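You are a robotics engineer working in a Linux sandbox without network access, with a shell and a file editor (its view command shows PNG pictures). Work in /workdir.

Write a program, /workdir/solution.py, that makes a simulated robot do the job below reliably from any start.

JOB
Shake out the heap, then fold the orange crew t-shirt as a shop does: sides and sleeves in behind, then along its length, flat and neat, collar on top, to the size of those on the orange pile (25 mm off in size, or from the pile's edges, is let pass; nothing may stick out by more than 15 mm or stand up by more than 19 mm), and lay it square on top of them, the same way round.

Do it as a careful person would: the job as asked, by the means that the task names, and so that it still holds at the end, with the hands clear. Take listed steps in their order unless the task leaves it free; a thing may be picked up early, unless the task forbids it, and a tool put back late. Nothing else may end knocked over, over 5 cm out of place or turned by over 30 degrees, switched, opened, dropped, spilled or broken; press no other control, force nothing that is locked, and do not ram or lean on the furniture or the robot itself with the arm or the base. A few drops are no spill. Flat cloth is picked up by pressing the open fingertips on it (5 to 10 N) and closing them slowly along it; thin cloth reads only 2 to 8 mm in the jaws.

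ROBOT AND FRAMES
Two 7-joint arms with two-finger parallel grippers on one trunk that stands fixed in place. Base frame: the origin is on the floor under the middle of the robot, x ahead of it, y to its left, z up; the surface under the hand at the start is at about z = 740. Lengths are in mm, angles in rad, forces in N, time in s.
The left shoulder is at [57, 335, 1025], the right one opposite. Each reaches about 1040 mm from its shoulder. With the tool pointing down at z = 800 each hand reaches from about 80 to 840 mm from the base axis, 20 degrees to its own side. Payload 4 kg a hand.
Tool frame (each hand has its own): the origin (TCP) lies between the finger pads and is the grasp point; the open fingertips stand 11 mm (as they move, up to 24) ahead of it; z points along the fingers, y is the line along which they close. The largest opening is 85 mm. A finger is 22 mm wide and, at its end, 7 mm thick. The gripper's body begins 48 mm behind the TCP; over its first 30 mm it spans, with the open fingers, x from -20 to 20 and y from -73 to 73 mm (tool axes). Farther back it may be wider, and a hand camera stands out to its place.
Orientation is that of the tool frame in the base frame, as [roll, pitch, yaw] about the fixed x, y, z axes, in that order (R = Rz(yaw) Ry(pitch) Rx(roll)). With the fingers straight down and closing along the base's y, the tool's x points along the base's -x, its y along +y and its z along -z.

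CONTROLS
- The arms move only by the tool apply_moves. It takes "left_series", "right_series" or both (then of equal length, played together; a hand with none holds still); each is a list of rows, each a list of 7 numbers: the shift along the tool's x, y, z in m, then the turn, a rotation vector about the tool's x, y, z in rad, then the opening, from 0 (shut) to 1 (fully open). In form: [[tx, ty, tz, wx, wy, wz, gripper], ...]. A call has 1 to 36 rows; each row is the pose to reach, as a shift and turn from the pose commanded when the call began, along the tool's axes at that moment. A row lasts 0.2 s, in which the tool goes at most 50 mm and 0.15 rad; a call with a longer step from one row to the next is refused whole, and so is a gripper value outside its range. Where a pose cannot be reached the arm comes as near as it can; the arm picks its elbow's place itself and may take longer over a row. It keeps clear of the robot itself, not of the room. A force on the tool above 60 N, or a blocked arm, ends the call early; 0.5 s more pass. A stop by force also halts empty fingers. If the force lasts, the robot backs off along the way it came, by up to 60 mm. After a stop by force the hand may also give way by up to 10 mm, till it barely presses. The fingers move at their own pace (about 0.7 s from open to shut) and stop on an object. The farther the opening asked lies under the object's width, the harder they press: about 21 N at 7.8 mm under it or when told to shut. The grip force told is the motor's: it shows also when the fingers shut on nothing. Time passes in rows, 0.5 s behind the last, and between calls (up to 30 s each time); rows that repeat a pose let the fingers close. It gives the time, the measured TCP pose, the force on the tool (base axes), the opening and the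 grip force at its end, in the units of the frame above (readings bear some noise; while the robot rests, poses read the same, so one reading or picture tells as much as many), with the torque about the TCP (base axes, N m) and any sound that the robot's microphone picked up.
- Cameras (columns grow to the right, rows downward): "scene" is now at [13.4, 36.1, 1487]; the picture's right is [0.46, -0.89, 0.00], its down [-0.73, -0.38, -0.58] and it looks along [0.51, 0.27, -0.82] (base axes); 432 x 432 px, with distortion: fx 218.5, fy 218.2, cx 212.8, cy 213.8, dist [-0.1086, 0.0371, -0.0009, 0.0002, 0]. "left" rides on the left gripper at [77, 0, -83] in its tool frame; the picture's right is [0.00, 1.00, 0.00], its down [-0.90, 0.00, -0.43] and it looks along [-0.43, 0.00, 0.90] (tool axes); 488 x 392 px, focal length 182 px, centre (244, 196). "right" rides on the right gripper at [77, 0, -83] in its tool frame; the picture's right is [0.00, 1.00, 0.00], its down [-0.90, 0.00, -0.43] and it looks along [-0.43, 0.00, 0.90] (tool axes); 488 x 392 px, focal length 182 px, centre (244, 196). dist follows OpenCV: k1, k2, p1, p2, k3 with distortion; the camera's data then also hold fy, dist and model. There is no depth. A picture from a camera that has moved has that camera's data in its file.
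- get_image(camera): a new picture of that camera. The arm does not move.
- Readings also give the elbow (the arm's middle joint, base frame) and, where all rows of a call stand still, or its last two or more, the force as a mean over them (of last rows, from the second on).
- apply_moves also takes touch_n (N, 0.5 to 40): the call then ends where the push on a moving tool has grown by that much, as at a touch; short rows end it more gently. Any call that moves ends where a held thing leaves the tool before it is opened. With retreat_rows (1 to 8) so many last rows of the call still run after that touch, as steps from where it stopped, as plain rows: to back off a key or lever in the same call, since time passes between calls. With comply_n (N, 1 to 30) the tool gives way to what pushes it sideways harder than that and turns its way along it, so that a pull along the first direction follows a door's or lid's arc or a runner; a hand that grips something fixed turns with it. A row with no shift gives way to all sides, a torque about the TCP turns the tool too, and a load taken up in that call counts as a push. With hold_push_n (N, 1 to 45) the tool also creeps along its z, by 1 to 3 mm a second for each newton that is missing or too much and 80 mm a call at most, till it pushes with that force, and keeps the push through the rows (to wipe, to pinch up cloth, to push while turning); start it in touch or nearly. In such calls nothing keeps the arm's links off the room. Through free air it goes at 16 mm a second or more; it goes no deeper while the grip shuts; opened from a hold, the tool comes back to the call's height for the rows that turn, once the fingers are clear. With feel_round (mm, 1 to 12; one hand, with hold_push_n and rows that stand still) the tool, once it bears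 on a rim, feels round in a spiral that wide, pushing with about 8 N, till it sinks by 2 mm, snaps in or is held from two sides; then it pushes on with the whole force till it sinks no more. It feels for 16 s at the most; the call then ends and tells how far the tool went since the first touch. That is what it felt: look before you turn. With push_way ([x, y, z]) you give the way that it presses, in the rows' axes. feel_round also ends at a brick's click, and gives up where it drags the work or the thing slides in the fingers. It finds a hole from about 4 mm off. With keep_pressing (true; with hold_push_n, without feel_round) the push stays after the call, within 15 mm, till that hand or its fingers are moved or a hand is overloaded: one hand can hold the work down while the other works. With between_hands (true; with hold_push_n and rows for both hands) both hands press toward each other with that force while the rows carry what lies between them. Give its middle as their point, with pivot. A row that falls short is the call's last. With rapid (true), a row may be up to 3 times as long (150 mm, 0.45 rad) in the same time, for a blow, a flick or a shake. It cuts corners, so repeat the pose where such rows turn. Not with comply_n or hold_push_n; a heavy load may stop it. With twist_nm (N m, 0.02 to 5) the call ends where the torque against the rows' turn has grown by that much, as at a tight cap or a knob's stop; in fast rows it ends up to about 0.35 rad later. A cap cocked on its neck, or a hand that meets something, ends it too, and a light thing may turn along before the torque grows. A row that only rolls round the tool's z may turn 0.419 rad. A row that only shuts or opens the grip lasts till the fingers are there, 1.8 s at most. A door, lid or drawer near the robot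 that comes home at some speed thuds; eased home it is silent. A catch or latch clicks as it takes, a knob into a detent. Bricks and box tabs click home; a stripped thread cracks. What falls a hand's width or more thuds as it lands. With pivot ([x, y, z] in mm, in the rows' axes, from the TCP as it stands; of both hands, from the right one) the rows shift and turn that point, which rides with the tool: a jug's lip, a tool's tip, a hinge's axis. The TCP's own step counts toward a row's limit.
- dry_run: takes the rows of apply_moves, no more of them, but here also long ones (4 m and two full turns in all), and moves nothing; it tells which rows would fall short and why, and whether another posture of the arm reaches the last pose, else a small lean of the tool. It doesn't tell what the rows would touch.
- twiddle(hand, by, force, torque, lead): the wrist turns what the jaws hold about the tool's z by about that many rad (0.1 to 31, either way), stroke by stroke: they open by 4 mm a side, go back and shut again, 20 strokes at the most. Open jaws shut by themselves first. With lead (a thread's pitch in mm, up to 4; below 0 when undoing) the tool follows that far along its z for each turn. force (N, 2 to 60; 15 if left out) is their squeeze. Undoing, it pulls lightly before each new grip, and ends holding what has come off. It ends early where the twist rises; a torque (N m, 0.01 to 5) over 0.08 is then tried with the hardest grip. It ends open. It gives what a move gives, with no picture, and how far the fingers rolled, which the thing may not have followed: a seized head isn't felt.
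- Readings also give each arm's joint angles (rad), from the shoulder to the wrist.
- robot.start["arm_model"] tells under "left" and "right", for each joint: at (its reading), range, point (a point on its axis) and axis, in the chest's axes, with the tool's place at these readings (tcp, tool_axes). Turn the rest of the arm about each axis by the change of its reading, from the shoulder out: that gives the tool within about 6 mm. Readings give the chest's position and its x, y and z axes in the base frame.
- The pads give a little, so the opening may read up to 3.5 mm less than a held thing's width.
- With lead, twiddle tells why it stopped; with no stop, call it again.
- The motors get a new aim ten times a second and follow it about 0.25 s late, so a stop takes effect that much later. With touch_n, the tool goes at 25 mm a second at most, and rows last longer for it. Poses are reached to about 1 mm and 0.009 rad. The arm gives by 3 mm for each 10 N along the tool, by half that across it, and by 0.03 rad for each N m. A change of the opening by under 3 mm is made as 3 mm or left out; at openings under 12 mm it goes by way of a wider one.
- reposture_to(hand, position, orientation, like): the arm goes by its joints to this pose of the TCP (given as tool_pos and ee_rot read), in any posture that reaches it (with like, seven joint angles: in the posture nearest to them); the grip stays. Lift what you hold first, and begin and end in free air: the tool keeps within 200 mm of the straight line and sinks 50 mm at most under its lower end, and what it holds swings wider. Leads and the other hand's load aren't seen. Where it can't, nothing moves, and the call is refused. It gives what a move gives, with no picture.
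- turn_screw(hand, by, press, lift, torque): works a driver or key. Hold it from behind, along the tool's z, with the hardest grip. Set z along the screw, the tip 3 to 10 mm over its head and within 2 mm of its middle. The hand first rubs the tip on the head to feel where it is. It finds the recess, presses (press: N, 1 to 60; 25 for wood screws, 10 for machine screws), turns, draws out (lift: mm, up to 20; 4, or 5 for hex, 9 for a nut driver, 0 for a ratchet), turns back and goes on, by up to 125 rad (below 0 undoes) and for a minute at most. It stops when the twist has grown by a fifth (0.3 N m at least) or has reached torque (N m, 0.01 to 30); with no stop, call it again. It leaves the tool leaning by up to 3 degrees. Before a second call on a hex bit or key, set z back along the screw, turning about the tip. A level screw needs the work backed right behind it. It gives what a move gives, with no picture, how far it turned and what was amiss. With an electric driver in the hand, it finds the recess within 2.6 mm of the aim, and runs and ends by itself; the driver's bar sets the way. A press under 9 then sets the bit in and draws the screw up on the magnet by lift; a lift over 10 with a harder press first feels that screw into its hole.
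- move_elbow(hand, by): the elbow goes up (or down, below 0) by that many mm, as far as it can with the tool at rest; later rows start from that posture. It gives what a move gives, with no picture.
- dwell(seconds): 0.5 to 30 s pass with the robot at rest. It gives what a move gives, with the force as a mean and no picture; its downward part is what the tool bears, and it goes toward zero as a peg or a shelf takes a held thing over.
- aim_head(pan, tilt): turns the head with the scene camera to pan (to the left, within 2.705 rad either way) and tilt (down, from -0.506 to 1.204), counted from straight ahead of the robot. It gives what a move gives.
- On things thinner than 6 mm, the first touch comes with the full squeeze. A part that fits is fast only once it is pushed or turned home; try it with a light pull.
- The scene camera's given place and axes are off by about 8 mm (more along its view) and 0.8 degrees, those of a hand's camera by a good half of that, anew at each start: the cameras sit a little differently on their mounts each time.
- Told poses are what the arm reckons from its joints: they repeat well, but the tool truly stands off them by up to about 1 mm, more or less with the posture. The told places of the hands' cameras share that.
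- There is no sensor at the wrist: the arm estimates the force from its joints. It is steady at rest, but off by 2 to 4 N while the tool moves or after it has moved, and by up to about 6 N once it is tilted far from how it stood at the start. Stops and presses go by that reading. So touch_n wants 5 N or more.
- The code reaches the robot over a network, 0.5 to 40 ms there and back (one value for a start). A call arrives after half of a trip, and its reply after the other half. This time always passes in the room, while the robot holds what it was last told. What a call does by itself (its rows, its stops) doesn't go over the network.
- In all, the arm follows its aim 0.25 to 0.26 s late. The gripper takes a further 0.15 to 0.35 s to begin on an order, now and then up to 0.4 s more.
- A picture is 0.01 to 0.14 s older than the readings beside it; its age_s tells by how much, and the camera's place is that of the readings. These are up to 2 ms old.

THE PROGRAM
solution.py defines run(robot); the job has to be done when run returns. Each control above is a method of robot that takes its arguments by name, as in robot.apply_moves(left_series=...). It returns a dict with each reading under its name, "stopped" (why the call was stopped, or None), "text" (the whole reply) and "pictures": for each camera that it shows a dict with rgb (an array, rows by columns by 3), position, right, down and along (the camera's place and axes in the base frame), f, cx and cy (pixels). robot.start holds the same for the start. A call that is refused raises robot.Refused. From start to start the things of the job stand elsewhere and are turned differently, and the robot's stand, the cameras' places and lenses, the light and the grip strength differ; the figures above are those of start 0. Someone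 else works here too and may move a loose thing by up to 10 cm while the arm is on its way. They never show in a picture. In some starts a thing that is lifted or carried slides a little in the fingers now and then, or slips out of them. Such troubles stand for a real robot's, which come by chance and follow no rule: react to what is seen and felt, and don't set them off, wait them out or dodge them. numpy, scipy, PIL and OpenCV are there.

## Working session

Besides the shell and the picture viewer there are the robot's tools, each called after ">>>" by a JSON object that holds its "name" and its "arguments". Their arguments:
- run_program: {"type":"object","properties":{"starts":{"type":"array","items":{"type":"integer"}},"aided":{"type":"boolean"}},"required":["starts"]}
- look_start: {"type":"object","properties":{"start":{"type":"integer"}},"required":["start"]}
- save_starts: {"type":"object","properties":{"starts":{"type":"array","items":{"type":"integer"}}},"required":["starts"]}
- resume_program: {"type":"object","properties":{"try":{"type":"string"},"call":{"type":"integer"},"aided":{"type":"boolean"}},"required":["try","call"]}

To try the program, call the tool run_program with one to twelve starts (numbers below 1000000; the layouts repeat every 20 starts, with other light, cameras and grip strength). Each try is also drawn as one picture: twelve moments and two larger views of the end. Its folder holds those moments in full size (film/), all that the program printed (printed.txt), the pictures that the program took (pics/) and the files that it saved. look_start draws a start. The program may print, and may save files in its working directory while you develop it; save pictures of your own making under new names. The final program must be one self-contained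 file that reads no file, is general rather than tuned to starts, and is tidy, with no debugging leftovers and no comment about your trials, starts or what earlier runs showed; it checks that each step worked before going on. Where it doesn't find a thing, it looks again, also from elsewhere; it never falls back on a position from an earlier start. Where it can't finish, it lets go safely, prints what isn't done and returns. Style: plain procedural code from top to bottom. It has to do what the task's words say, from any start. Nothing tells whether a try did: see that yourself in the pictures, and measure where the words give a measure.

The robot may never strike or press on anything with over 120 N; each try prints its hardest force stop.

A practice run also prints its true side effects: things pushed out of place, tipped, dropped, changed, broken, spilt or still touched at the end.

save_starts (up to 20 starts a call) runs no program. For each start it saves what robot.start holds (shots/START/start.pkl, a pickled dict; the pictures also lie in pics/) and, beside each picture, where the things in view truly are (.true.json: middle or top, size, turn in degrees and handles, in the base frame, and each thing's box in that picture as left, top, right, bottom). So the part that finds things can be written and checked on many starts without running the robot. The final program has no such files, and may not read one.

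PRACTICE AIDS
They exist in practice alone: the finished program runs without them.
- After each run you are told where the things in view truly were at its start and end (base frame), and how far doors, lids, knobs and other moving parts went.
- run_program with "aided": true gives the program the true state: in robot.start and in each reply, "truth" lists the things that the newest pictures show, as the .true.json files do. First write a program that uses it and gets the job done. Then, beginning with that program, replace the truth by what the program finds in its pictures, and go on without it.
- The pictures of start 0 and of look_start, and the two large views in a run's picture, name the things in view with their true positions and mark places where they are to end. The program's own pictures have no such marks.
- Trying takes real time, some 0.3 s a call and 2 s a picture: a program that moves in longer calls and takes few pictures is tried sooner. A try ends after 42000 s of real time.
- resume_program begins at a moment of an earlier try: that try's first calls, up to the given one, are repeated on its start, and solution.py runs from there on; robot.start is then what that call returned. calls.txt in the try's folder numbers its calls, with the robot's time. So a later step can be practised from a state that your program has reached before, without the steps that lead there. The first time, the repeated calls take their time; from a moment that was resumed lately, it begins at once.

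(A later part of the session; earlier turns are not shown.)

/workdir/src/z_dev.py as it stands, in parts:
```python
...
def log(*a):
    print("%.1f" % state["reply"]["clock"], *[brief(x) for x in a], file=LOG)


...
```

View /workdir/view/o1.png

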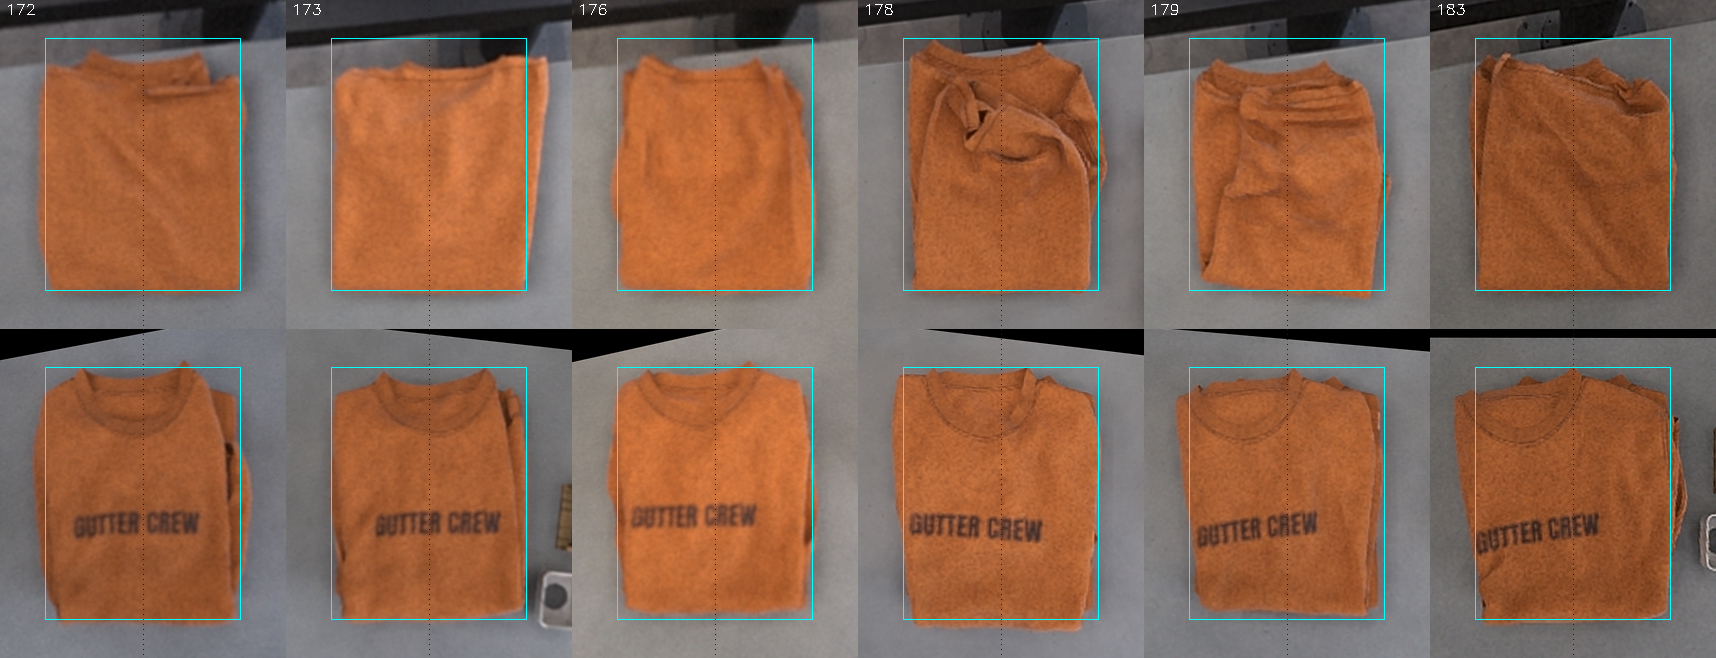

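```bash
cd /workdir && for d in runs/014_* runs/015_*; do [ -f $d/log.txt ] || continue; echo "${d#runs/} $(grep -E " side " $d/log.txt | cut -d' ' -f5- | cut -c1-170)"; done; for d in runs/014_* runs/015_*; do [ -f $d/log.txt ] || continue; echo "${d#runs/} $(grep -E " strip " $d/log.txt | head -1| cut -d' ' -f3- | cut -c1-170)"; done
```

```text
014_start160 [10,6.86,4.24,3.87,3.87,6.85,6.85,7.20,5.22,3.12,2.10,4.41,6.73,9,8] [3.56,3.81]
014_start161 [12,4.84,0.38,0.39,-0.61,-6.01,-6.08,-8,-10,-14,-17,-19,-17,-17,-13] [2.37,-25]
014_start162 [9,3.68,2.56,1.36,1.20,1.52,1.36,1.68,-0.17,-2.04,-1.43,-12,-15,-12,-5.39] [2.22,-16]
014_start163 [12,5.00,2.61,0.97,-2.17,-4.19,-5.09,-4.87,-7.47,-9,-10,-15,-17,-11,-5.90] [3.66,-17]
014_start164 [5.25,2.89,1.85,-0.84,-1.21,-1.91,-1.62,-1.99,-3.15,-3.22,-2.29,0.95,-4.75,0.16,5.06] [-1.99,-3.87]
014_start165 
014_start166 [130,18,22,25,32,38,45,46,43,41,34,29,16,14,9] [34,12]
014_start167 [256,8,13,19,27,33,42,47,43,40,37,29,21,12,9] [66,11]
014_start168 [0.25,-2.45,-6.88,-9,-9,-10,-12,-14,-15,-15,-17,-20,-16,-13,-9] [-8,-21]
014_start169 [181,13,17,23,30,33,43,49,50,47,38,36,21,17,10] [45,15]
014_start170 [110,21,25,30,34,38,43,48,53,53,40,36,35,35,22] [36,35]
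014_start171 [220,12,14,19,27,27,31,35,38,38,35,31,20,18,14] [36,17]
015_start172 [-4.54,-10,-15,-15,-14,-14,-13,-11,-6.54,-2.31,1.92,9,16,20,28] -2.00
015_start173 [5.41,6.40,7.68,6.99,10,12,15,20,25,27,29,30,35,40,44] 27
015_start174 [-11,-16,-20,-21,-20,-18,-13,-11,-8,-5.43,-0.79,7.51,10,18,23] -4.37
015_start175 
015_start176 [-0.33,-2.15,-10,-12,-12,-16,-16,-17,-20,-23,-25,-23,-16,-6.77,-0.51] -23
015_start177 [9,3.54,-0.08,-0.78,-2.13,-5.10,-5.79,-7.14,-8,-9,-11,-11,-8,-5.73,-1.48] -10
015_start178 [12,10,6.12,1.45,-0.60,-4.54,-9,-10,-13,-12,-19,-26,-30,-26,-15] -26
015_start179 [2.04,-3.93,-7.36,-8,-12,-13,-15,-13,-15,-21,-24,-32,-28,-22,-10] -27
015_start180 [0.27,-1.98,-6.76,-12,-17,-19,-20,-23,-25,-27,-26,-30,-20,-11,-4.69] -27
015_start181 
015_start182 [5.13,1.32,-0.40,-0.40,-2.53,-4.25,-6.38,-7.22,-10,-13,-9,-19,-17,-11,-8] -16
015_start183 [-4.04,-10,-12,-14,-17,-14,-21,-23,-25,-30,-34,-37,-32,-18,-14] -33
014_start160 [[-106,-117,-122,-131,-144,-147,-152],[117,115,115,111,107,106,106]] -8 680
014_start161 [[-110,-126,-137,-147,-160,-168,-162],[113,110,106,98,89,84,82]] -21 677
014_start162 [[-106,-113,-118,-127,-135,-154,-135],[117,123,126,125,121,121,119]] 2.88 675
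014_start163 [[-103,-118,-130,-138,-144,-154,-138],[114,118,119,118,116,119,119]] -2.50 666
014_start164 [[-118,-126,-134,-139,-142,-146,-138],[118,120,121,118,115,118,122]] -7.94 675
014_start165 
014_start166 [[-92,-95,-87,-85,-101,-118,-127],[141,145,143,137,134,135,133]] 1.03 677
014_start167 [[-89,-89,-82,-80,-91,-108,-122],[170,174,175,164,156,154,148]] 15 672
014_start168 [[-122,-135,-142,-150,-155,-157,-149],[94,98,94,91,91,92,91]] -5.46 686
014_start169 [[-102,-100,-91,-77,-98,-119,-134],[162,162,155,150,136,135,126]] 0.46 682
014_start170 [[-86,-87,-86,-84,-91,-99,-115],[152,160,161,156,152,160,158]] 1.75 675
014_start171 [[-98,-100,-101,-103,-123,-141,-149],[135,140,139,133,118,119,111]] 10 689
015_start172 [[-127,-140,-141,-140,-133,-119,-103],[117,121,121,115,113,120,121]] -14 670
015_start173 [[-112,-118,-121,-122,-127,-126,-120],[142,144,142,135,124,123,126]] -12 685
015_start174 [[-121,-139,-142,-142,-136,-130,-112],[93,99,105,105,105,111,114]] -7.71 676
015_start175 
015_start176 [[-112,-130,-138,-147,-155,-157,-130],[91,94,99,104,106,111,112]] -6.45 676
015_start177 [[-106,-121,-133,-145,-151,-163,-147],[110,116,117,118,120,123,124]] -7.46 673
015_start178 [[-102,-118,-134,-147,-162,-185,-161],[80,85,88,86,86,89,88]] -7.04 675
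015_start179 [[-106,-124,-139,-143,-158,-175,-145],[85,92,95,98,99,104,108]] -14 674
015_start180 [[-126,-140,-149,-153,-157,-152,-131],[90,95,99,102,102,108,109]] -12 677
015_start181 
015_start182 [[-120,-128,-137,-145,-150,-159,-146],[106,107,112,114,113,118,119]] -17 678
015_start183 [[-136,-142,-146,-158,-176,-167,-143],[95,99,101,97,98,102,102]] 8 683
```

```bash
cd /workdir && python3 tools/stage.py s1 6 "look<fold" left 0 200 1000 20 640 2.2 746 runs/014_start{160,161,162,163,164,168} runs/015_start{176,177,178,179,182,183}
```

```text
(no output)
```

View /workdir/view/s1.png

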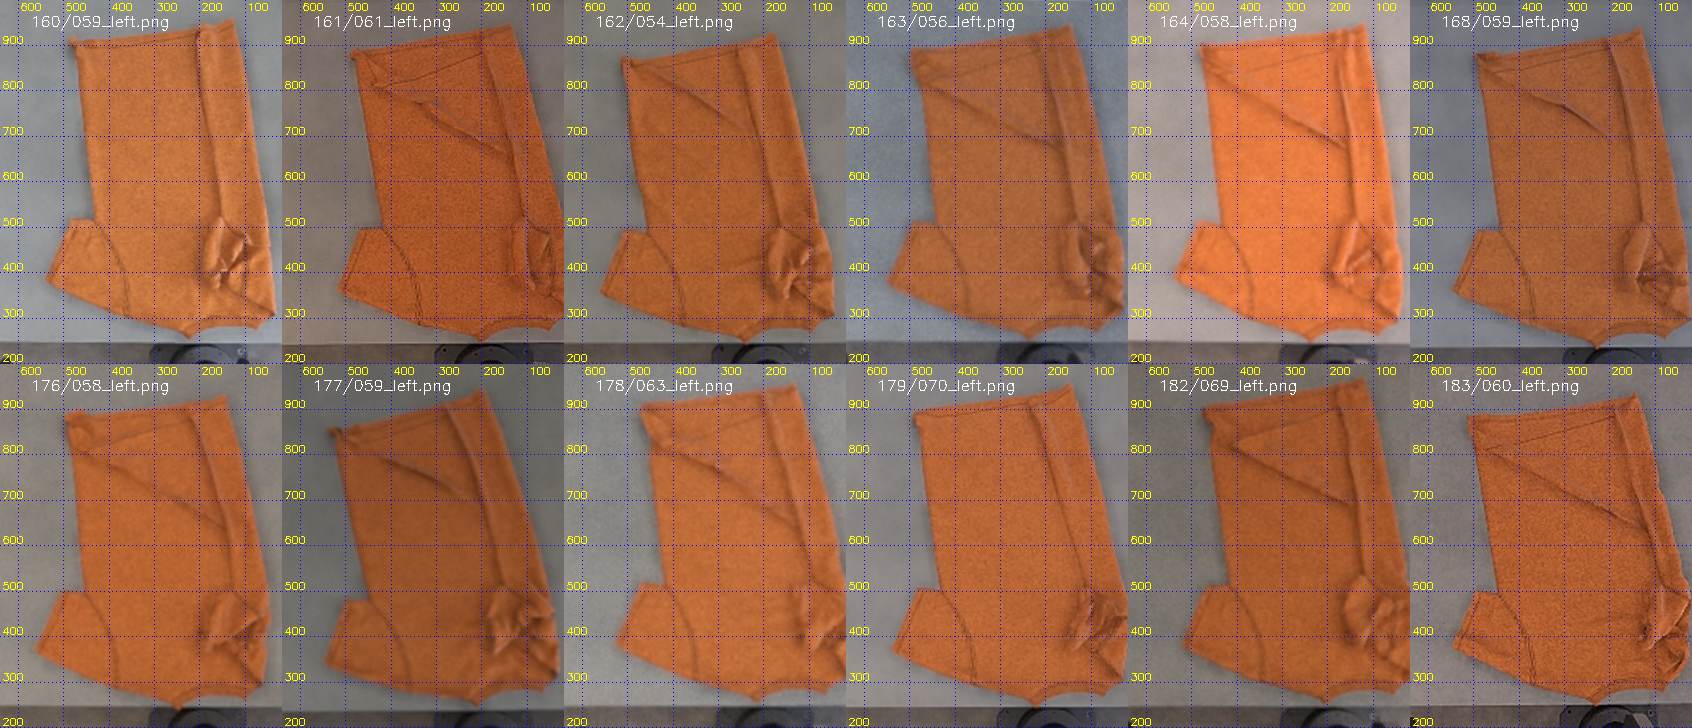

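```bash
cd /workdir && for n in 172 173 176 178 179 183; do d=runs/015_start$n; echo "== $n"; grep -E " pile " $d/log.txt | tail -1; grep -E "  pic " $d/log.txt | tail -2 | head -1 | cut -c1-900; done; cat runs/015_start173/printed.txt | head -30; ls runs/015_start173
```

```text
== 172
121.6 pile {origin=[736,-199] angle=-0.18 size=[347,270] top=779}
163.7   pic right {centre=[721,-185,792] corners=[[545,-294,802],[896,-308,797],[911,-83,789],[586,-48,798]] top_z=815 own_corners=[[856,-129,790],[793,-303,794],[778,-133,793],[790,-254,789]] lies_open=0.30 neck=[914,-214,781]} {centre=[746,-200,769] size=[286,372,20] yaw=-100 tilt=0 foot_top_z=[760,779]} {centre=[762,-199,749] size=[286,372,20] yaw=-102 tilt=0 foot_top_z=[736,762]}
== 173
126.2 pile {origin=[671,-321] angle=0.12 size=[350,271] top=779}
171.4   pic right {centre=[655,-323,793] corners=[[488,-221,803],[529,-473,790],[871,-386,778],[799,-175,795]] top_z=816 own_corners=[[799,-218,788],[832,-414,796],[717,-360,789],[713,-295,788]] lies_open=0.28 neck=[836,-314,783]} {centre=[677,-324,769] size=[286,372,20] yaw=-83 tilt=0 foot_top_z=[760,779]} {centre=[692,-311,749] size=[286,372,20] yaw=-86 tilt=0 foot_top_z=[736,762]} {centre=[540,-535,761] size=[58,81,43] yaw=-90 tilt=0 foot_top_z=[740,783]} {centre=[665,-558,784] size=[6.00,88,72] yaw=-90 tilt=0 foot_top_z=[748,820]}
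== 176
121.4 pile {origin=[560,-252] angle=-0.22 size=[353,272] top=779}
163.4   pic right {centre=[551,-241,792] corners=[[369,-329,788],[687,-400,790],[745,-151,773],[428,-89,803]] top_z=816 own_corners=[[712,-185,781],[658,-363,785],[623,-227,795],[630,-321,795]] lies_open=0.29 neck=[730,-260,781]} {centre=[555,-248,769] size=[286,372,20] yaw=-102 tilt=0 foot_top_z=[760,779]} {centre=[570,-244,749] size=[286,372,20] yaw=-105 tilt=0 foot_top_z=[736,762]}
== 178
120.5 pile {origin=[548,-211] angle=0.12 size=[355,274] top=779}
159.9   pic right {centre=[523,-211,794] corners=[[346,-122,795],[372,-353,794],[695,-321,797],[694,-57,801]] top_z=818 own_corners=[[641,-152,786],[585,-282,795],[616,-200,795],[631,-257,780]] lies_open=0.29 neck=[716,-165,781]} {centre=[548,-217,769] size=[286,372,20] yaw=-83 tilt=0 foot_top_z=[760,779]} {centre=[563,-205,749] size=[286,372,20] yaw=-86 tilt=0 foot_top_z=[736,762]}
== 179
131.3 pile {origin=[592,-217] angle=0.08 size=[348,270] top=779}
171.6   pic right {centre=[590,-219,792] corners=[[421,-125,800],[434,-348,803],[753,-316,788],[724,-44,774]] top_z=814 own_corners=[[741,-199,789],[737,-270,788],[662,-189,799],[658,-256,785]] lies_open=0.27 neck=[750,-146,798]} {centre=[599,-222,769] size=[286,372,20] yaw=-85 tilt=0 foot_top_z=[760,779]} {centre=[614,-212,749] size=[286,372,20] yaw=-88 tilt=0 foot_top_z=[736,762]}
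== 183
125.7 pile {origin=[609,-317] angle=0.00 size=[354,275] top=779}
167.1   pic right {centre=[596,-308,791] corners=[[433,-188,797],[446,-440,794],[722,-464,777],[752,-139,783]] top_z=816 own_corners=[[748,-240,793],[707,-453,790],[687,-358,797],[681,-368,784]] lies_open=0.29 neck=[767,-237,787]} {centre=[614,-313,769] size=[286,372,20] yaw=-90 tilt=0 foot_top_z=[760,779]} {centre=[631,-310,749] size=[286,372,20] yaw=-92 tilt=0 foot_top_z=[736,762]} {centre=[540,-535,761] size=[58,81,43] yaw=-90 tilt=0 foot_top_z=[740,783]} {centre=[665,-558,784] size=[6.00,88,72] yaw=-90 tilt=0 foot_top_z=[748,820]}
arms.json
calls.txt
film
film.png
log.txt
pics
printed.txt
solution.py
```

```bash
cd /workdir && grep -h "SETBACK" runs/01[0-5]_*/log.txt | cut -d' ' -f2- | cut -c1-110 | sed 's/row [0-9]*/row N/' | sort | uniq -c | sort -rn; for d in runs/01[0-5]_*; do grep -B3 "SETBACK.*slip" $d/log.txt | cut -c1-260 | sed "s|^|${d#runs/} |"; done | head -60; cat runs/015_start181/log.txt | cut -c1-250 | tail -40
```

```text
     21 SETBACK a hand could not get to its place
      5 SETBACK a side does not lie out for folding
      3 SETBACK the shirt did not open flat
      3 SETBACK a move was stopped: stopped in row N (left hand): the held thing left the tool; the commanded pose is 
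      3 SETBACK a move was refused: the controller broke the call off; the robot may have moved
      2 SETBACK a move was stopped: stopped in row N (right hand): the force on the tool passed its limit at 60 N (th
      1 SETBACK the cloth slipped from the fingers
      1 SETBACK a move was stopped: stopped in row N (right hand): the held thing left the tool; the commanded pose i
      1 SETBACK a move was stopped: stopped in row N (left hand): the force on the tool passed its limit at 60 N (the
      1 SETBACK a move was stopped: stopped in row N (left hand): the arm was blocked (upper arm on something outside)
010_start122 67.4   . raise_between<lay_from_shoulders 6 | l [541,520,1440] F[3, 0, -2] w3.5 lag21 q[-2.3, 0.2, -2.1, 1.2, 0.4, 0.9, 0.2] | r [541,58,1436] F[1, 1, 2] w0.0 lag22 q[0.9, 0.0, 0.3, 1.3, -0.0, 0.6, -0.6] stopped in row 5 (left hand): the force on the tool chan
010_start122 67.4 span 389 499 441
010_start122 71.6   . raise_between<lay_from_shoulders 11 | l [539,512,1442] F[1, 0, 0] w3.5 lag2 q[-2.4, 0.1, -2.2, 1.2, 0.3, 1.0, 0.2] | r [543,65,1437] F[0, -1, 2] w0.0 lag1 q[0.9, 0.0, 0.2, 1.3, -0.0, 0.5, -0.7] 
010_start122 71.6 SETBACK the cloth slipped from the fingers
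22.4   pic scene {centre=[479,295,1218] corners=[[376,253,1392],[512,217,990],[572,303,911],[441,383,1039]] top_z=1579 own_corners=[[516,345,850],[457,252,1080],[456,286,1530],[462,256,964]] lies_open=0.07 neck=[395,270,1315]}
22.4 hang right 561
26.0   . take_lowest_point<lay_from_far_ends 14 | l [476,212,1033] F[-2, 3, -2] w85.3 lag1 q[-0.4, 0.1, -0.7, 1.9, 0.1, 0.7, -0.1] | r [834,85,1126] F[1, 2, 0] w6.7 lag1 q[0.5, 0.8, -0.0, 1.1, -0.6, 0.0, 0.6]  t1187
26.0   pic left {centre=[752,170,859] corners=[[539,222,748],[871,78,1112],[885,150,1111],[589,333,759]] top_z=1150 own_corners=[[589,319,742],[640,154,778],[850,107,1099],[556,200,743]] lies_open=0.16 neck=[790,168,895]}
26.0 trail 338 597
28.1   . take_lowest_point<lay_from_far_ends 6 | l [476,212,1032] F[0, -1, -1] w85.3 lag1 q[0.3, 0.3, 0.0, 1.5, -0.0, 1.3, -1.5]  t1378
28.1 pinch {left=[599,317]} 50 0
30.2   . press_and_shut<pinch 8 | l [599,317,763] F[-1, 2, 3] w49.9 lag1 q[0.2, 0.9, 0.3, 1.5, -0.3, 0.8, -2.3]  t1562
31.7   . press_and_shut<pinch 2 | l [600,316,767] F[-1, 1, 5] w6.4 lag3 q[0.2, 0.9, 0.3, 1.5, -0.3, 0.8, -2.3]  t1694
33.2   . press_and_shut<pinch 4 | l [599,316,789] F[-2, 2, -3] w4.9 lag1 q[0.2, 0.8, 0.3, 1.5, -0.3, 0.8, -2.3]  t1826
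36.2   . take_lowest_point<lay_from_far_ends 8 | l [593,165,1065] F[-2, 2, -3] w4.9 lag0 q[0.2, 0.4, -0.3, 1.3, 0.3, 1.1, -1.0] | r [586,-156,1094] F[2, 0, 1] w6.7 lag1 q[0.7, 0.3, 0.6, 1.4, -0.3, 1.1, 0.2]  t2122
40.3   . take_lowest_point<lay_from_far_ends 8 | l [591,99,1544] F[0, 1, -3] w4.9 lag1 q[-1.0, 0.1, -1.6, 1.1, 0.3, 0.6, -0.2] | r [480,-259,1079] F[1, 0, 1] w85.3 lag1 q[0.6, 0.3, 0.7, 1.4, -0.2, 1.5, 0.2]  t2432
45.8 repose left [0.33,-0.02,-0.07,1.13,-0.04,0.59,0.03] [590,100,1545]
48.6   . shake<take_lowest_point 6 | l [590,100,1545] F[-1, 2, -3] w4.9 lag1 q[0.3, -0.0, -0.1, 1.1, -0.0, 0.6, 0.0]  t2877
48.6   pic scene {centre=[607,95,1096] corners=[[529,53,894],[679,47,1083],[677,145,1015],[552,157,785]] top_z=1561 own_corners=[[607,93,1545],[526,74,1139],[611,144,773],[636,88,980]] lies_open=0.06 neck=[523,79,845]}
48.6 hang left 740
51.7   . take_lowest_point<lay_from_far_ends 12 | l [578,520,1306] F[0, -1, 0] w4.9 lag1 q[-0.0, 0.1, 0.4, 1.1, -0.1, 1.2, 0.1] | r [477,187,1032] F[1, 0, 1] w85.3 lag0 q[1.1, 0.6, 0.4, 1.2, -0.3, 1.0, 0.2]  t3066
51.7   pic right
51.7 trail 302 743
51.7 pinch {right=[582,223]} 50 0
53.9   . press_and_shut<pinch 6 | r [582,220,767] F[2, -1, 8] w50.5 lag3 q[0.7, 1.3, 0.1, 0.6, -0.3, 1.1, 1.0]  t3203
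55.7   . press_and_shut<pinch 2 | r [583,219,771] F[1, 0, 7] w6.7 lag5 q[0.7, 1.3, 0.1, 0.6, -0.3, 1.1, 1.0]  t3327
57.1   . press_and_shut<pinch 4 | r [582,218,790] F[2, 0, 1] w6.7 lag1 q[0.7, 1.2, 0.1, 0.6, -0.3, 1.2, 1.0]  t3426
60.6   . raise_between<lay_from_far_ends 11 | l [522,652,1441] F[1, 2, -1] w4.9 lag2 q[-0.0, -0.1, 0.6, 1.2, 0.1, 0.8, -1.0] | r [522,1.90,1439] F[2, 2, 1] w6.1 lag1 q[1.2, -0.0, 0.5, 1.2, 0.0, 0.8, -0.6]  t3692
62.5   . raise_between<lay_from_far_ends 4 | l [522,686,1440] F[0, -1, -2] w4.9 lag1 q[-0.0, -0.0, 0.6, 1.2, 0.0, 0.7, -0.9] | r [522,-31,1438] F[0, 3, 0] w6.1 lag2 q[1.1, -0.1, 0.5, 1.2, 0.1, 0.8, -0.6]  t3831
62.5 span 650 720 719
65.7   . raise_between<lay_from_far_ends 9 | l [522,685,1439] F[0, 1, -1] w4.9 lag1 q[-0.0, -0.0, 0.6, 1.3, 0.0, 0.7, -0.9] | r [522,-32,1442] F[0, 2, 1] w6.1 lag2 q[1.2, -0.1, 0.6, 1.2, 0.1, 0.8, -0.6]  t4088
65.7   pic scene {centre=[555,274,1332] corners=[[528,709,1441],[545,-47,1411],[565,-53,1409],[539,709,1434]] top_z=1451 own_corners=[[535,697,1433],[533,435,1097],[527,-19,1402],[558,251,1111]] lies_open=0.15 neck=[574,19,1424]}
65.7 depth 318
68.1   . lay_down<lay_from_far_ends 9 | l [368,819,1116] F[-2, 1, -2] w4.9 lag2 q[-0.6, 0.5, 0.8, 1.1, -0.4, 1.4, -0.1] | r [230,116,1117] F[2, 0, -1] w5.2 lag2 q[1.4, 0.4, 0.3, 1.1, -0.1, 1.6, -1.3]  t4263
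68.1 lay
68.1   pic scene {centre=[296,406,988] corners=[[187,110,1058],[227,83,1062],[372,839,1105],[372,839,1105]] top_z=1118 own_corners=[[372,825,1099],[311,571,758],[200,112,1084],[320,394,759]] lies_open=0.17 neck=[268,147,1055]}
70.9   . lay_down<lay_from_far_ends 11 | l [762,568,791] F[0, 2, -2] w4.9 lag3 q[-0.2, 1.3, 0.6, 0.5, -0.5, 1.3, -0.4] | r [313,6.40,827] F[1, 2, 2] w5.2 lag3 q[1.1, 0.6, 0.3, 1.9, -0.3, 0.7, -1.4]  t4479
71.6   . spread_out<lay_down 1 | l [763,567,772] F[-1, 0, -1] w4.9 lag3 q[-0.2, 1.3, 0.6, 0.6, -0.5, 1.3, -0.4]  t4535
73.9   . spread_out<lay_down 4 | l [761,567,867] F[-2, 1, -2] w51.9 lag3 q[-0.2, 1.2, 0.6, 0.4, -0.5, 1.5, -0.5]  t4719
77.2   . look<shake_out 6 | l [307,382,1291] F[-2, 3, -2] w85.3 lag3 q[0.4, -0.4, 0.3, 1.4, 0.2, 1.7, -0.0]  t4975
77.2   pic left {centre=[443,272,752] corners=[[267,49,751],[298,-26,774],[779,559,744],[372,546,742]] top_z=816 own_corners=[[758,560,751],[343,540,753],[284,16,795],[300,384,741]] lies_open=0.45 neck=[354,19,765]}
77.2   pic scene {centre=[443,272,752] corners=[[267,48,751],[298,-26,774],[779,559,744],[372,546,742]] top_z=816 own_corners=[[758,560,751],[343,540,753],[284,15,795],[300,384,741]] lies_open=0.45 neck=[354,19,765]}
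77.2 head [-0.08,-0.17,0.67,-0.04,-0.16,0.32] 183 0.83
77.2 FIT {score=406 origin=[527,-87] angle=-0.03 ink=0.00 face=None area=165 neck=0.71 sh=[0.62,0.12] sl=[0.03,0.00] side=[0.63,0.00] hem=[0.19,0.00]}
```

```bash
cd /workdir && for d in runs/01[2-5]_*; do [ -f $d/log.txt ] || continue; echo "${d#runs/} $(grep -E " pile " $d/log.txt | sed 's/.*origin=\(\S*\) angle=\(\S*\).*/\1 \2/' | tr '\n' ' ') | $(grep -m1 -E " pinch " $d/log.txt | cut -d' ' -f3) $(grep -m1 -A3 -E " pinch " $d/log.txt | tail -1 | grep -o 'w[0-9.]* ' | tr '\n' ' ') | $(grep -m1 " hang " $d/log.txt | cut -d' ' -f4) $(grep -m1 " trail " $d/log.txt | cut -d' ' -f4) | $(grep " crease " $d/log.txt | cut -d' ' -f3- | tr '\n' ';') $(grep -m1 -o "centre=\S*" $d/log.txt)"; done
```

```text
012_start136 [555,-240] -0.23  | {right=[387,127]} w85.2  w5.2   | 609 649 | [-0.85,208] -0.79 [-233,580]; centre=[447,253,784]
012_start137 [577,-257] 0.19  | {right=[387,133]} w85.2  w50.4   |   |  centre=[447,253,784]
012_start138 [551,-215] 0.10  | {right=[385,136]} w85.2  w50.4   |   |  centre=[447,253,784]
012_start139 [604,-220] 0.08  | {right=[393,133]} w85.1  w5.2   | 605 633 | [-0.92,236] 9 [-223,567]; centre=[447,253,784]
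012_start140 [591,-188] -0.02  | {right=[388,132]} w85.1  w50.5   |   |  centre=[447,253,784]
012_start141 [666,-250] 0.20  | {right=[397,138]} w85.2  w50.3   |   |  centre=[447,253,784]
012_start142 [656,-300] 0.25  | {right=[393,127]} w85.1  w5.3   | 609 641 | [-0.90,225] 3.48 [-230,578]; centre=[446,253,784]
012_start143 [609,-314] -0.01  | {right=[390,133]} w85.1  w50.6   |   |  centre=[447,253,784]
012_start144 [590,-210] 0.07  | {right=[393,128]} w85.3  w50.4   |   |  centre=[446,253,784]
012_start145 [623,-201] -0.07  | {right=[526,328]} w85.3  w50.5   |   |  centre=[463,208,784]
012_start146 [510,-188] -0.25  | {right=[520,331]} w85.2  w4.8   | 740 788 | [-0.86,246] 33 [-274,549]; centre=[463,208,784]
012_start147 [577,-295] 0.05  | {right=[532,337]} w85.2  w4.0   | 740 795 | [-0.98,256] 15 [-303,548]; centre=[463,207,784]
013_start148 [678,-194] 0.18 [678,-195] 0.18  | {right=[393,133]} w7.6   | 693 697 | [-0.85,237] 28 [-282,564]; centre=[446,253,784]
013_start149 [623,-310] 0.04 [623,-310] 0.04  | {right=[526,334]} w3.9   | 740 784 | [-1.00,257] 10 [-289,564]; centre=[463,207,784]
013_start150 [542,-171] -0.24  | {right=[525,327]} w4.4   | 740 769 |  centre=[463,207,784]
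013_start151 [621,-312] -0.02  | {right=[527,333]} w4.0   | 740 783 | [-0.98,240] -2.44 [-294,549]; centre=[463,207,784]
013_start152 [734,-200] -0.18  | {right=[523,328]} w5.2   | 740 769 | [-0.96,235] -2.78 [-280,547]; centre=[463,208,784]
013_start153 [675,-321] 0.11  | {right=[514,342]} w4.8   | 740 791 | [-0.86,233] 20 [-285,555]; centre=[463,208,784]
013_start154 [568,-182] -0.18  | {right=[518,333]} w6.1   | 740 787 | [-0.92,261] 33 [-280,539]; centre=[463,208,784]
013_start155 [535,-197] -0.03 [536,-196] -0.03  | {right=[392,141]} w5.5   | 685 719 | [-0.89,224] 4.08 [-252,582]; centre=[447,253,784]
013_start156 [559,-243] -0.22 [559,-243] -0.22  | {right=[391,132]} w6.1   | 589 650 | [-0.91,233] 10 [-250,578]; centre=[447,253,784]
013_start157 [567,-252] 0.19  | {right=[391,129]} w5.9   | 625 660 | [-0.90,219] -3.27 [-249,575];[-0.90,287] 66 [-234,610]; centre=[447,253,784]
013_start158 [550,-216] 0.11 [550,-216] 0.11  | {right=[388,126]} w5.2   | 621 649 | [-0.89,221] 2.16 [-247,579]; centre=[447,253,784]
013_start159 [598,-217] 0.08 [598,-218] 0.08  | {right=[394,136]} w6.3   | 657 704 | [-1.00,268] 21 [-246,589]; centre=[447,253,784]
014_start160 [588,-185] -0.02 [589,-185] -0.02  | {right=[390,133]} w6.1   | 637 663 | [-0.90,226] 4.79 [-247,573]; centre=[446,253,784]
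014_start161 [667,-249] 0.21 [666,-249] 0.21  | {right=[390,124]} w6.0   | 609 640 | [-0.85,220] 9 [-228,580]; centre=[447,253,784]
014_start162 [647,-301] 0.27 [649,-301] 0.27  | {right=[390,139]} w6.5   | 713 733 | [-0.85,236] 26 [-253,584]; centre=[446,253,784]
014_start163 [621,-318] 0.00 [621,-318] 0.00  | {right=[393,136]} w6.4   | 649 694 | [-0.97,262] 22 [-239,587]; centre=[447,253,784]
014_start164 [579,-208] 0.07 [579,-209] 0.08  | {right=[386,132]} w5.3   | 713 720 | [-0.94,258] 26 [-247,574]; centre=[447,253,784]
014_start165 [619,-200] -0.07  | {right=[516,339]} w5.3   | 740 806 | [-0.76,221] 32 [-266,555];[-0.75,259] 74 [-263,572]; centre=[463,208,784]
014_start166 [514,-188] -0.26 [514,-188] -0.26  | {right=[525,330]} w4.5   | 740 780 | [-0.87,238] 22 [-273,574]; centre=[463,207,784]
014_start167 [571,-298] 0.05 [569,-297] 0.05  | {right=[514,336]} w6.4   | 740 781 | [-0.92,249] 21 [-282,542];[-1.01,270] 22 [-284,545]; centre=[463,207,784]
014_start168 [686,-201] 0.17 [685,-202] 0.17  | {right=[388,120]} w4.8   | 649 683 | [-1.02,262] 11 [-240,567]; centre=[447,253,784]
014_start169 [615,-316] 0.04 [615,-316] 0.04  | {right=[515,330]} w6.0   | 740 785 | [-0.88,240] 22 [-270,540];[-0.85,239] 29 [-267,553]; centre=[463,207,784]
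014_start170 [547,-179] -0.24 [547,-178] -0.24  | {right=[529,327]} w3.8   | 740 788 | [-1.03,323] 68 [-302,544];[-0.98,248] 5.42 [-314,541]; centre=[463,208,784]
014_start171 [628,-321] -0.03  | {right=[517,331]} w6.1   | 740 790 | [-0.90,238] 16 [-270,545]; centre=[463,207,784]
015_start172 [736,-199] -0.18 [736,-199] -0.18  | {right=[529,336]} w4.4   | 740 789 | [-1.03,288] 34 [-295,571]; centre=[463,208,784]
015_start173 [670,-321] 0.12 [671,-321] 0.12  | {right=[520,328]} w5.2   | 740 780 | [-0.92,234] 7.55 [-273,550]; centre=[463,208,784]
015_start174 [564,-186] -0.17 [564,-185] -0.17  | {right=[521,333]} w4.9   | 740 775 | [-1.08,284] 17 [-290,548]; centre=[463,207,784]
015_start175 [528,-203] -0.02  | {right=[404,129]} w6.5   | 569 596 |  centre=[446,253,784]
015_start176 [560,-252] -0.22 [560,-252] -0.22  | {right=[390,136]} w5.3   | 637 690 | [-0.99,266] 22 [-250,570]; centre=[447,253,784]
015_start177 [574,-249] 0.20  | {right=[385,129]} w4.7   | 649 687 | [-0.82,223] 21 [-242,600]; centre=[446,253,784]
015_start178 [548,-211] 0.12 [548,-211] 0.12  | {right=[391,129]} w6.0   | 597 625 | [-0.96,251] 14 [-240,574]; centre=[447,253,784]
015_start179 [592,-217] 0.08 [592,-217] 0.08  | {right=[389,129]} w6.4   | 609 649 | [-0.94,229] -3.85 [-243,576]; centre=[446,253,784]
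015_start180 [577,-184] -0.03 [576,-184] -0.03  | {right=[393,133]} w6.2   | 629 676 | [-0.96,253] 16 [-250,580]; centre=[447,253,784]
015_start181 [669,-250] 0.22  | {right=[403,129]} w7.2   | 561 597 |  centre=[447,253,784]
015_start182 [651,-301] 0.27 [651,-301] 0.27  | {right=[391,123]} w5.2   | 625 671 | [-0.90,212] -10 [-236,576]; centre=[447,253,784]
015_start183 [610,-318] -0.00 [609,-317] 0.00  | {right=[398,136]} w7.4   | 625 654 | [-0.92,250] 23 [-238,582]; centre=[447,253,784]
```

```bash
cd /workdir && python3 - <<'E'
import re,glob
for d in sorted(glob.glob('runs/01[345]_start*')):
    try: L=open(d+'/log.txt').read().split('\n')
    except: continue
    for i,l in enumerate(L):
        if ' flap ' in l:
            out=[d[5:],l.split(' flap ')[1],[x.split(' faint ')[1] for x in L[i-2:i] if ' faint ' in x]]
            k=i+1; n=0
            while k<len(L) and 'swing_over' not in L[k] and 'SETBACK' not in L[k]:
                if ' pinch ' in L[k]: out.append('||'); n=0
                if 'press_and_shut' in L[k]:
                    m=re.search(r'\| l \[.*?,(\d+)\] F\[.*, (-?\d+)\] w([\d.]+)',L[k])
                    out.append('z%s F%s w%s'%m.groups() if m else '?')
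                k+=1
            f=[x for x in L[k:] if ' follow ' in x][:1]
            print(*out, '=>', f[0].split(' follow ')[1] if f else '')
E
python3 tools/stage.py s0 6 "look<shake" left -1 280 640 280 640 1.3 748 runs/015_start{172,173,174,176,177,178,179,180,182,183}
```

```text
013_start148 220 482 ['3.81 3.67', '5.98 3.14'] || z771 F1 w30.7 z770 F2 w4.0 z795 F-3 w4.0 || z771 F0 w25.1 z770 F1 w2.3 z796 F0 w2.3 => [-6.61,-4.73,-0.62] 18 40 142
013_start149 216 470 ['5.61 3.85', '7.23 2.97'] || z771 F0 w31.2 z771 F3 w3.9 z795 F0 w3.9 || z772 F0 w26.1 z771 F1 w4.3 z796 F0 w4.3 || z772 F1 w20.3 z772 F1 w3.5 z797 F-1 w3.5 => [-0.69,-5.81,0.03] 19 34 141
013_start151 216 470 ['4.99 3.19', '7.53 3.54'] || z770 F2 w31.7 z770 F3 w4.0 z794 F1 w4.0 || z770 F2 w25.9 z770 F2 w3.2 z795 F1 w3.2 => [-0.22,-3.33,-0.16] 18 36 145
013_start152 219 466 ['5.03 3.80', '6.86 3.99'] || z770 F-3 w31.6 z770 F1 w4.8 z794 F0 w2.4 => [2.25,-3.68,-0.37] 26 37 140
013_start153 225 477 ['5.46 3.51', '9 3.50'] || z771 F-3 w31.2 z770 F-1 w4.8 z794 F-4 w3.9 || z772 F-1 w26.1 z770 F0 w2.1 z794 F-4 w2.1 => [-1.20,-0.71,-0.22] 34 39 144
013_start154 234 493 ['5.42 3.28', '6.54 4.10'] || z771 F2 w30.8 z770 F1 w4.4 z796 F-1 w4.0 || z771 F0 w25.3 z771 F0 w4.8 z796 F-1 w4.4 || z771 F0 w20.3 z771 F0 w4.8 z796 F0 w4.8 => [-1.70,-4.08,-0.58] 23 37 142
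013_start155 210 475 ['4.25 2.43', '5.63 3.15'] || z770 F3 w31.3 z771 F2 w2.3 z795 F0 w2.3 => [-1.57,-9,-0.70] 32 47 145
013_start156 208 472 ['4.83 2.93', '7.11 3.75'] || z772 F1 w30.7 z771 F0 w2.9 z796 F1 w2.9 => [0.56,-8,-0.48] 30 45 143
013_start157 206 470 ['4.11 2.77', '6.29 3.52'] || z770 F1 w30.8 z770 F3 w5.2 z794 F0 w4.9 || z771 F0 w25.5 z770 F1 w5.9 z795 F0 w5.9 || z771 F1 w20.6 z771 F0 w5.9 z796 F1 w5.2 => [0.00,0.00,0.00] 0.00 44 138
013_start158 207 473 ['5.73 3.31', '7.44 3.94'] || z770 F2 w30.7 z770 F2 w2.9 z794 F0 w2.9 => [-1.90,-6.15,-0.69] 34 44 137
013_start159 211 491 ['6.48 3.60', '7.10 3.88'] || z770 F3 w31.1 z770 F2 w2.8 z795 F0 w2.8 => [-1.66,-10,-0.56] 29 45 146
014_start160 203 469 ['4.12 2.08', '6.42 3.57'] || z772 F0 w24.8 z771 F2 w5.1 z796 F0 w3.5 => [0.18,-9,-0.48] 27 44 140
014_start161 204 471 ['6.69 3.31', '7.31 3.15'] || z774 F0 w25.2 z772 F0 w0.0 z796 F-1 w0.0 || z773 F0 w30.9 z772 F0 w2.7 z796 F0 w2.7 => [0.78,-10,-0.78] 37 50 138
014_start162 210 479 ['4.33 2.75', '8 3.36'] || z771 F1 w25.2 z772 F0 w3.2 z797 F0 w3.2 => [-6.15,-6.30,-0.71] 39 45 139
014_start163 213 498 ['3.19 3.00', '5.33 3.18'] || z772 F-1 w24.8 z771 F-1 w2.9 z797 F-4 w2.9 => [-2.47,-9,-0.78] 33 45 144
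014_start164 219 497 ['3.19 3.18', '5.53 2.93'] || z772 F1 w24.7 z771 F1 w2.7 z797 F-2 w2.7 => [-0.90,-9,-0.48] 29 44 143
014_start166 227 480 ['3.87 2.95', '7.08 3.54'] || z772 F3 w25.2 z772 F3 w5.6 z797 F0 w2.0 => [-3.06,-5.72,-0.52] 26 37 140
014_start167 224 482 ['4.23 2.97', '5.85 3.72'] || z773 F0 w24.9 z773 F1 w0.0 z798 F1 w0.0 || z773 F0 w30.8 z772 F0 w1.5 z797 F-1 w1.5 => [-1.56,-1.41,-0.25] 31 35 141
014_start167 223 485 ['4.15 2.66', '9 3.15'] || z773 F2 w24.9 z772 F1 w2.4 z797 F-1 w2.4 => [-1.56,-1.41,-0.25] 31 35 141
014_start168 216 485 ['6.14 3.46', '6.55 2.73'] || z771 F2 w25.6 z772 F0 w2.4 z797 F0 w2.4 => [-0.44,-3.22,-0.51] 42 47 145
014_start169 231 485 ['5.61 3.23', '7.61 4.13'] || z771 F0 w24.8 z771 F1 w5.2 z796 F-2 w5.2 || z772 F0 w20.0 z772 F0 w1.5 z796 F-3 w1.5 => [-1.93,-1.97,-0.47] 33 41 142
014_start169 232 472 ['5.42 3.61', '8 3.27'] || z773 F0 w24.8 z772 F-2 w0.0 z797 F-2 w0.0 || z773 F-1 w30.8 z771 F-1 w2.8 z796 F-3 w2.8 => [-1.93,-1.97,-0.47] 33 41 142
014_start170 198 467 ['4.83 3.96', '9 3.31'] || z772 F3 w24.8 z772 F2 w0.0 z796 F2 w0.0 || z771 F3 w30.8 z771 F2 w2.4 z795 F3 w2.4 => [0.66,-3.72,0.16] 16 36 139
014_start171 226 480 ['6.41 3.52', '6.83 4.10'] || z775 F0 w25.1 z774 F-1 w1.9 z799 F-1 w1.9 => [-1.83,-2.52,-0.49] 33 41 142
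015_start172 233 496 ['2.61 2.30', '4.78 2.66'] || z772 F2 w24.8 z771 F1 w2.8 z796 F-1 w2.0 => [-4.46,-3.67,-0.63] 27 34 142
015_start173 220 474 ['4.90 3.23', '5.80 3.61'] || z771 F1 w24.8 z770 F0 w1.8 z796 F1 w1.8 || z770 F1 w30.4 z770 F1 w2.4 z795 F-2 w2.4 => [-0.82,-6.69,-0.57] 23 39 142
015_start174 218 479 ['6.45 3.44', '7.27 3.98'] || z772 F-1 w24.8 z771 F0 w2.4 z796 F-2 w2.4 => [-1.68,-2.87,-0.34] 30 36 153
015_start176 213 498 ['4.06 3.19', '6.11 3.26'] || z770 F-1 w24.9 z770 F2 w2.8 z795 F-2 w2.8 => [-2.40,-5.40,-0.52] 40 46 146
015_start177 213 482 ['3.00 2.83', '7.94 3.29'] || z772 F2 w25.5 z772 F2 w2.3 z797 F-1 w2.3 => [-3.82,-7.82,-0.86] 32 47 137
015_start178 208 467 ['2.62 2.24', '6.44 3.29'] || z772 F1 w25.6 z772 F1 w0.0 z796 F0 w0.0 || z772 F0 w30.8 z771 F0 w0.0 z796 F0 w0.0 || z771 F0 w36.8 z770 F1 w2.8 z795 F-1 w2.8 => [1.78,-12,-0.38] 21 48 144
015_start179 206 466 ['4.68 2.82', '7.44 3.71'] || z771 F0 w25.2 z770 F2 w4.8 z794 F2 w4.8 || z771 F1 w24.8 z771 F1 w5.6 z795 F0 w5.6 || z771 F1 w24.8 z771 F2 w5.2 z796 F0 w5.2 => [-0.84,-10,-0.74] 35 49 145
015_start180 214 495 ['5.60 3.94', '7.92 3.63'] || z772 F1 w25.0 z772 F1 w2.0 z797 F0 w2.0 => [-0.94,-7.62,-0.48] 33 43 143
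015_start182 201 463 ['3.55 2.18', '5.25 3.65'] || z773 F0 w24.8 z772 F1 w2.8 z797 F0 w0.0 || z772 F0 w30.8 z771 F0 w0.0 z796 F-1 w0.0 || z772 F1 w37.1 z771 F1 w2.4 z796 F0 w2.1 => [0.99,-10,-0.64] 24 49 138
015_start183 216 494 ['6.41 4.04', '6.86 3.94'] || z771 F0 w24.6 z770 F2 w2.0 z795 F-2 w2.0 => [-1.50,-7.42,-0.47] 40 49 145
```

View /workdir/view/s0.png

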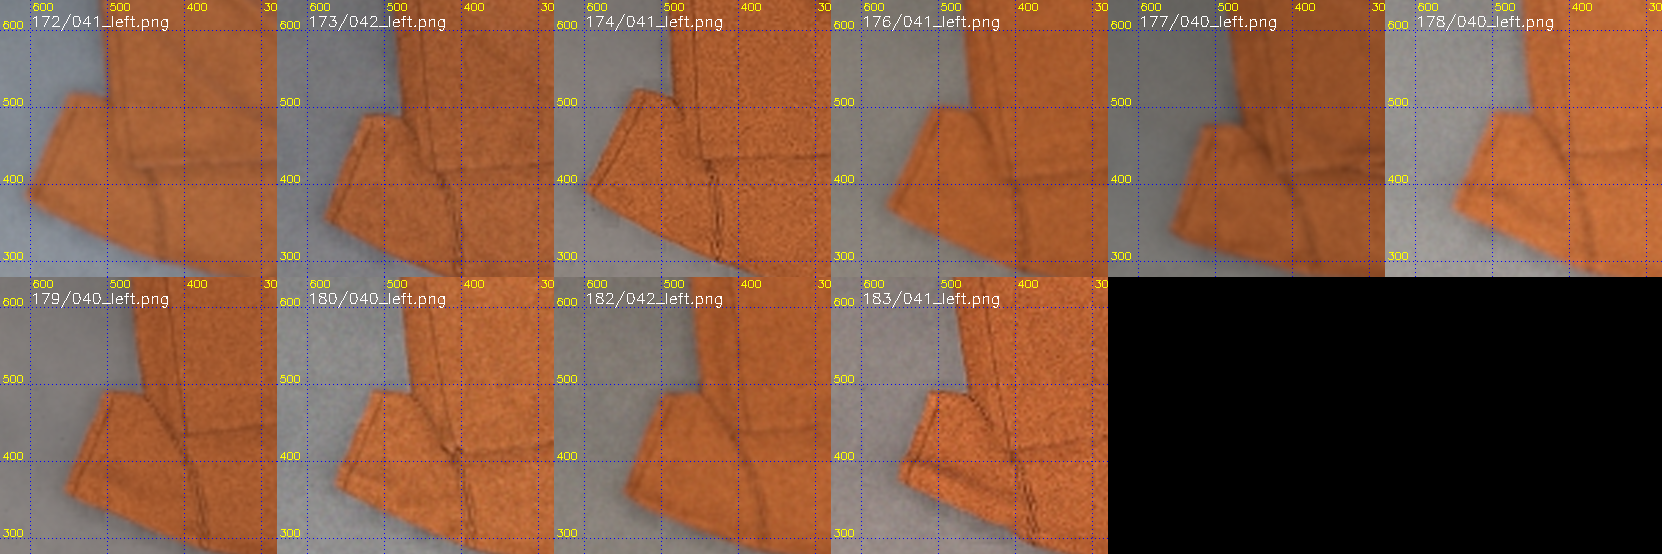

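```bash
cd /workdir && for n in 172 173 174 176 178 179 180 182 183; do d=runs/015_start$n; echo "== $n $(grep -E "  pic right" $d/log.txt | grep -o "top_z=[0-9]*" | tail -5 | tr '\n' ' ') over: $(grep -B0 -A1 "over pile" $d/log.txt | tail -1 | grep -o "top_z=[0-9]*")"; grep -E " (heights|bumps) " $d/log.txt | cut -d' ' -f2-; done; python3 tools/hmap.py e1 runs/015_start{172,173,178,179,183}
```

```text
== 172 top_z= top_z= top_z=815 top_z= top_z=  over: top_z=1153
heights [780,803,811,817]
bumps [[-165,90,14],[37,6.50,12],[-130,118,12],[13,63,10]]
heights [782,801,809,815]
bumps [[-130,-118,14],[75,110,10],[-87,117,10],[-153,101,10]]
== 173 top_z=816 top_z= top_z= top_z= top_z=  over: top_z=1159
heights [794,805,813,825]
bumps [[-130,-118,20],[48,17,12],[7.50,29,9],[44,-32,8]]
heights [793,803,809,813]
bumps [[-54,-118,10],[69,2.00,7.95],[90,118,7.93],[-126,117,7.86]]
== 174 top_z= top_z= top_z=819 top_z= top_z=  over: top_z=1158
heights [785,804,821,827]
bumps [[-18,42,22],[24,47,17],[-42,8.00,15],[29,89,14]]
heights [782,802,813,817]
bumps [[-16,40,15],[-165,36,13],[-125,53,11],[-165,-5.50,11]]
== 176 top_z= top_z= top_z=816 top_z= top_z=  over: top_z=1150
heights [791,805,815,825]
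bumps [[-135,-118,20],[-36,118,16],[47,118,16],[88,75,10]]
heights [794,804,812,815]
bumps [[61,-18,12],[89,-64,9],[43,29,9],[-86,-118,9]]
== 178 top_z= top_z= top_z=818 top_z= top_z=  over: top_z=1180
heights [795,815,825,829]
bumps [[-6.00,107,14],[-51,-118,12],[-48,118,10],[-34,62,10]]
heights [796,812,819,823]
bumps [[-77,-106,11],[44,-4.00,9],[-36,-118,9],[-4.50,-90,9]]
== 179 top_z= top_z= top_z=814 top_z= top_z=  over: top_z=1146
heights [793,801,812,838]
bumps [[122,-118,36],[-21,-118,34],[63,-19,14],[22,-31,11]]
heights [794,801,809,811]
bumps [[57,-22,10],[118,62,10],[88,32,7.77],[96,98,7.77]]
== 180 top_z= top_z= top_z=815 top_z= top_z=  over: top_z=1167
heights [780,808,818,833]
bumps [[103,-109,24],[-3.00,-31,15],[36,-15,12],[48,50,9]]
heights [780,805,809,837]
bumps [[101,-116,33],[-90,93,6.42],[18,-16,6.42],[-48,93,6.05]]
== 182 top_z=818 top_z= top_z= top_z= top_z=  over: top_z=1169
heights [792,815,830,835]
bumps [[30,-10,20],[-165,110,18],[9,36,17],[51,27,15]]
heights [790,812,823,827]
bumps [[-120,117,14],[22,-10,14],[30,110,13],[-66,118,12]]
== 183 top_z=816 top_z= top_z= top_z= top_z=  over: top_z=1156
heights [793,801,819,825]
bumps [[22,-118,24],[64,-118,22],[-66,-118,20],[24,-76,19]]
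heights [795,802,813,819]
bumps [[-105,-118,17],[72,-118,17],[-150,-118,14],[-144,118,13]]
runs/015_start172 table 727 top pct 5/50/95/99.5 [780. 800. 808. 811.] corr 0.71
runs/015_start173 table 757 top pct 5/50/95/99.5 [786. 802. 809. 811.] corr 0.72
runs/015_start178 table 752 top pct 5/50/95/99.5 [791. 811. 819. 821.] corr 0.81
runs/015_start179 table 739 top pct 5/50/95/99.5 [792. 801. 809. 811.] corr 0.80
runs/015_start183 table 788 top pct 5/50/95/99.5 [793. 803. 813. 818.] corr 0.74
```

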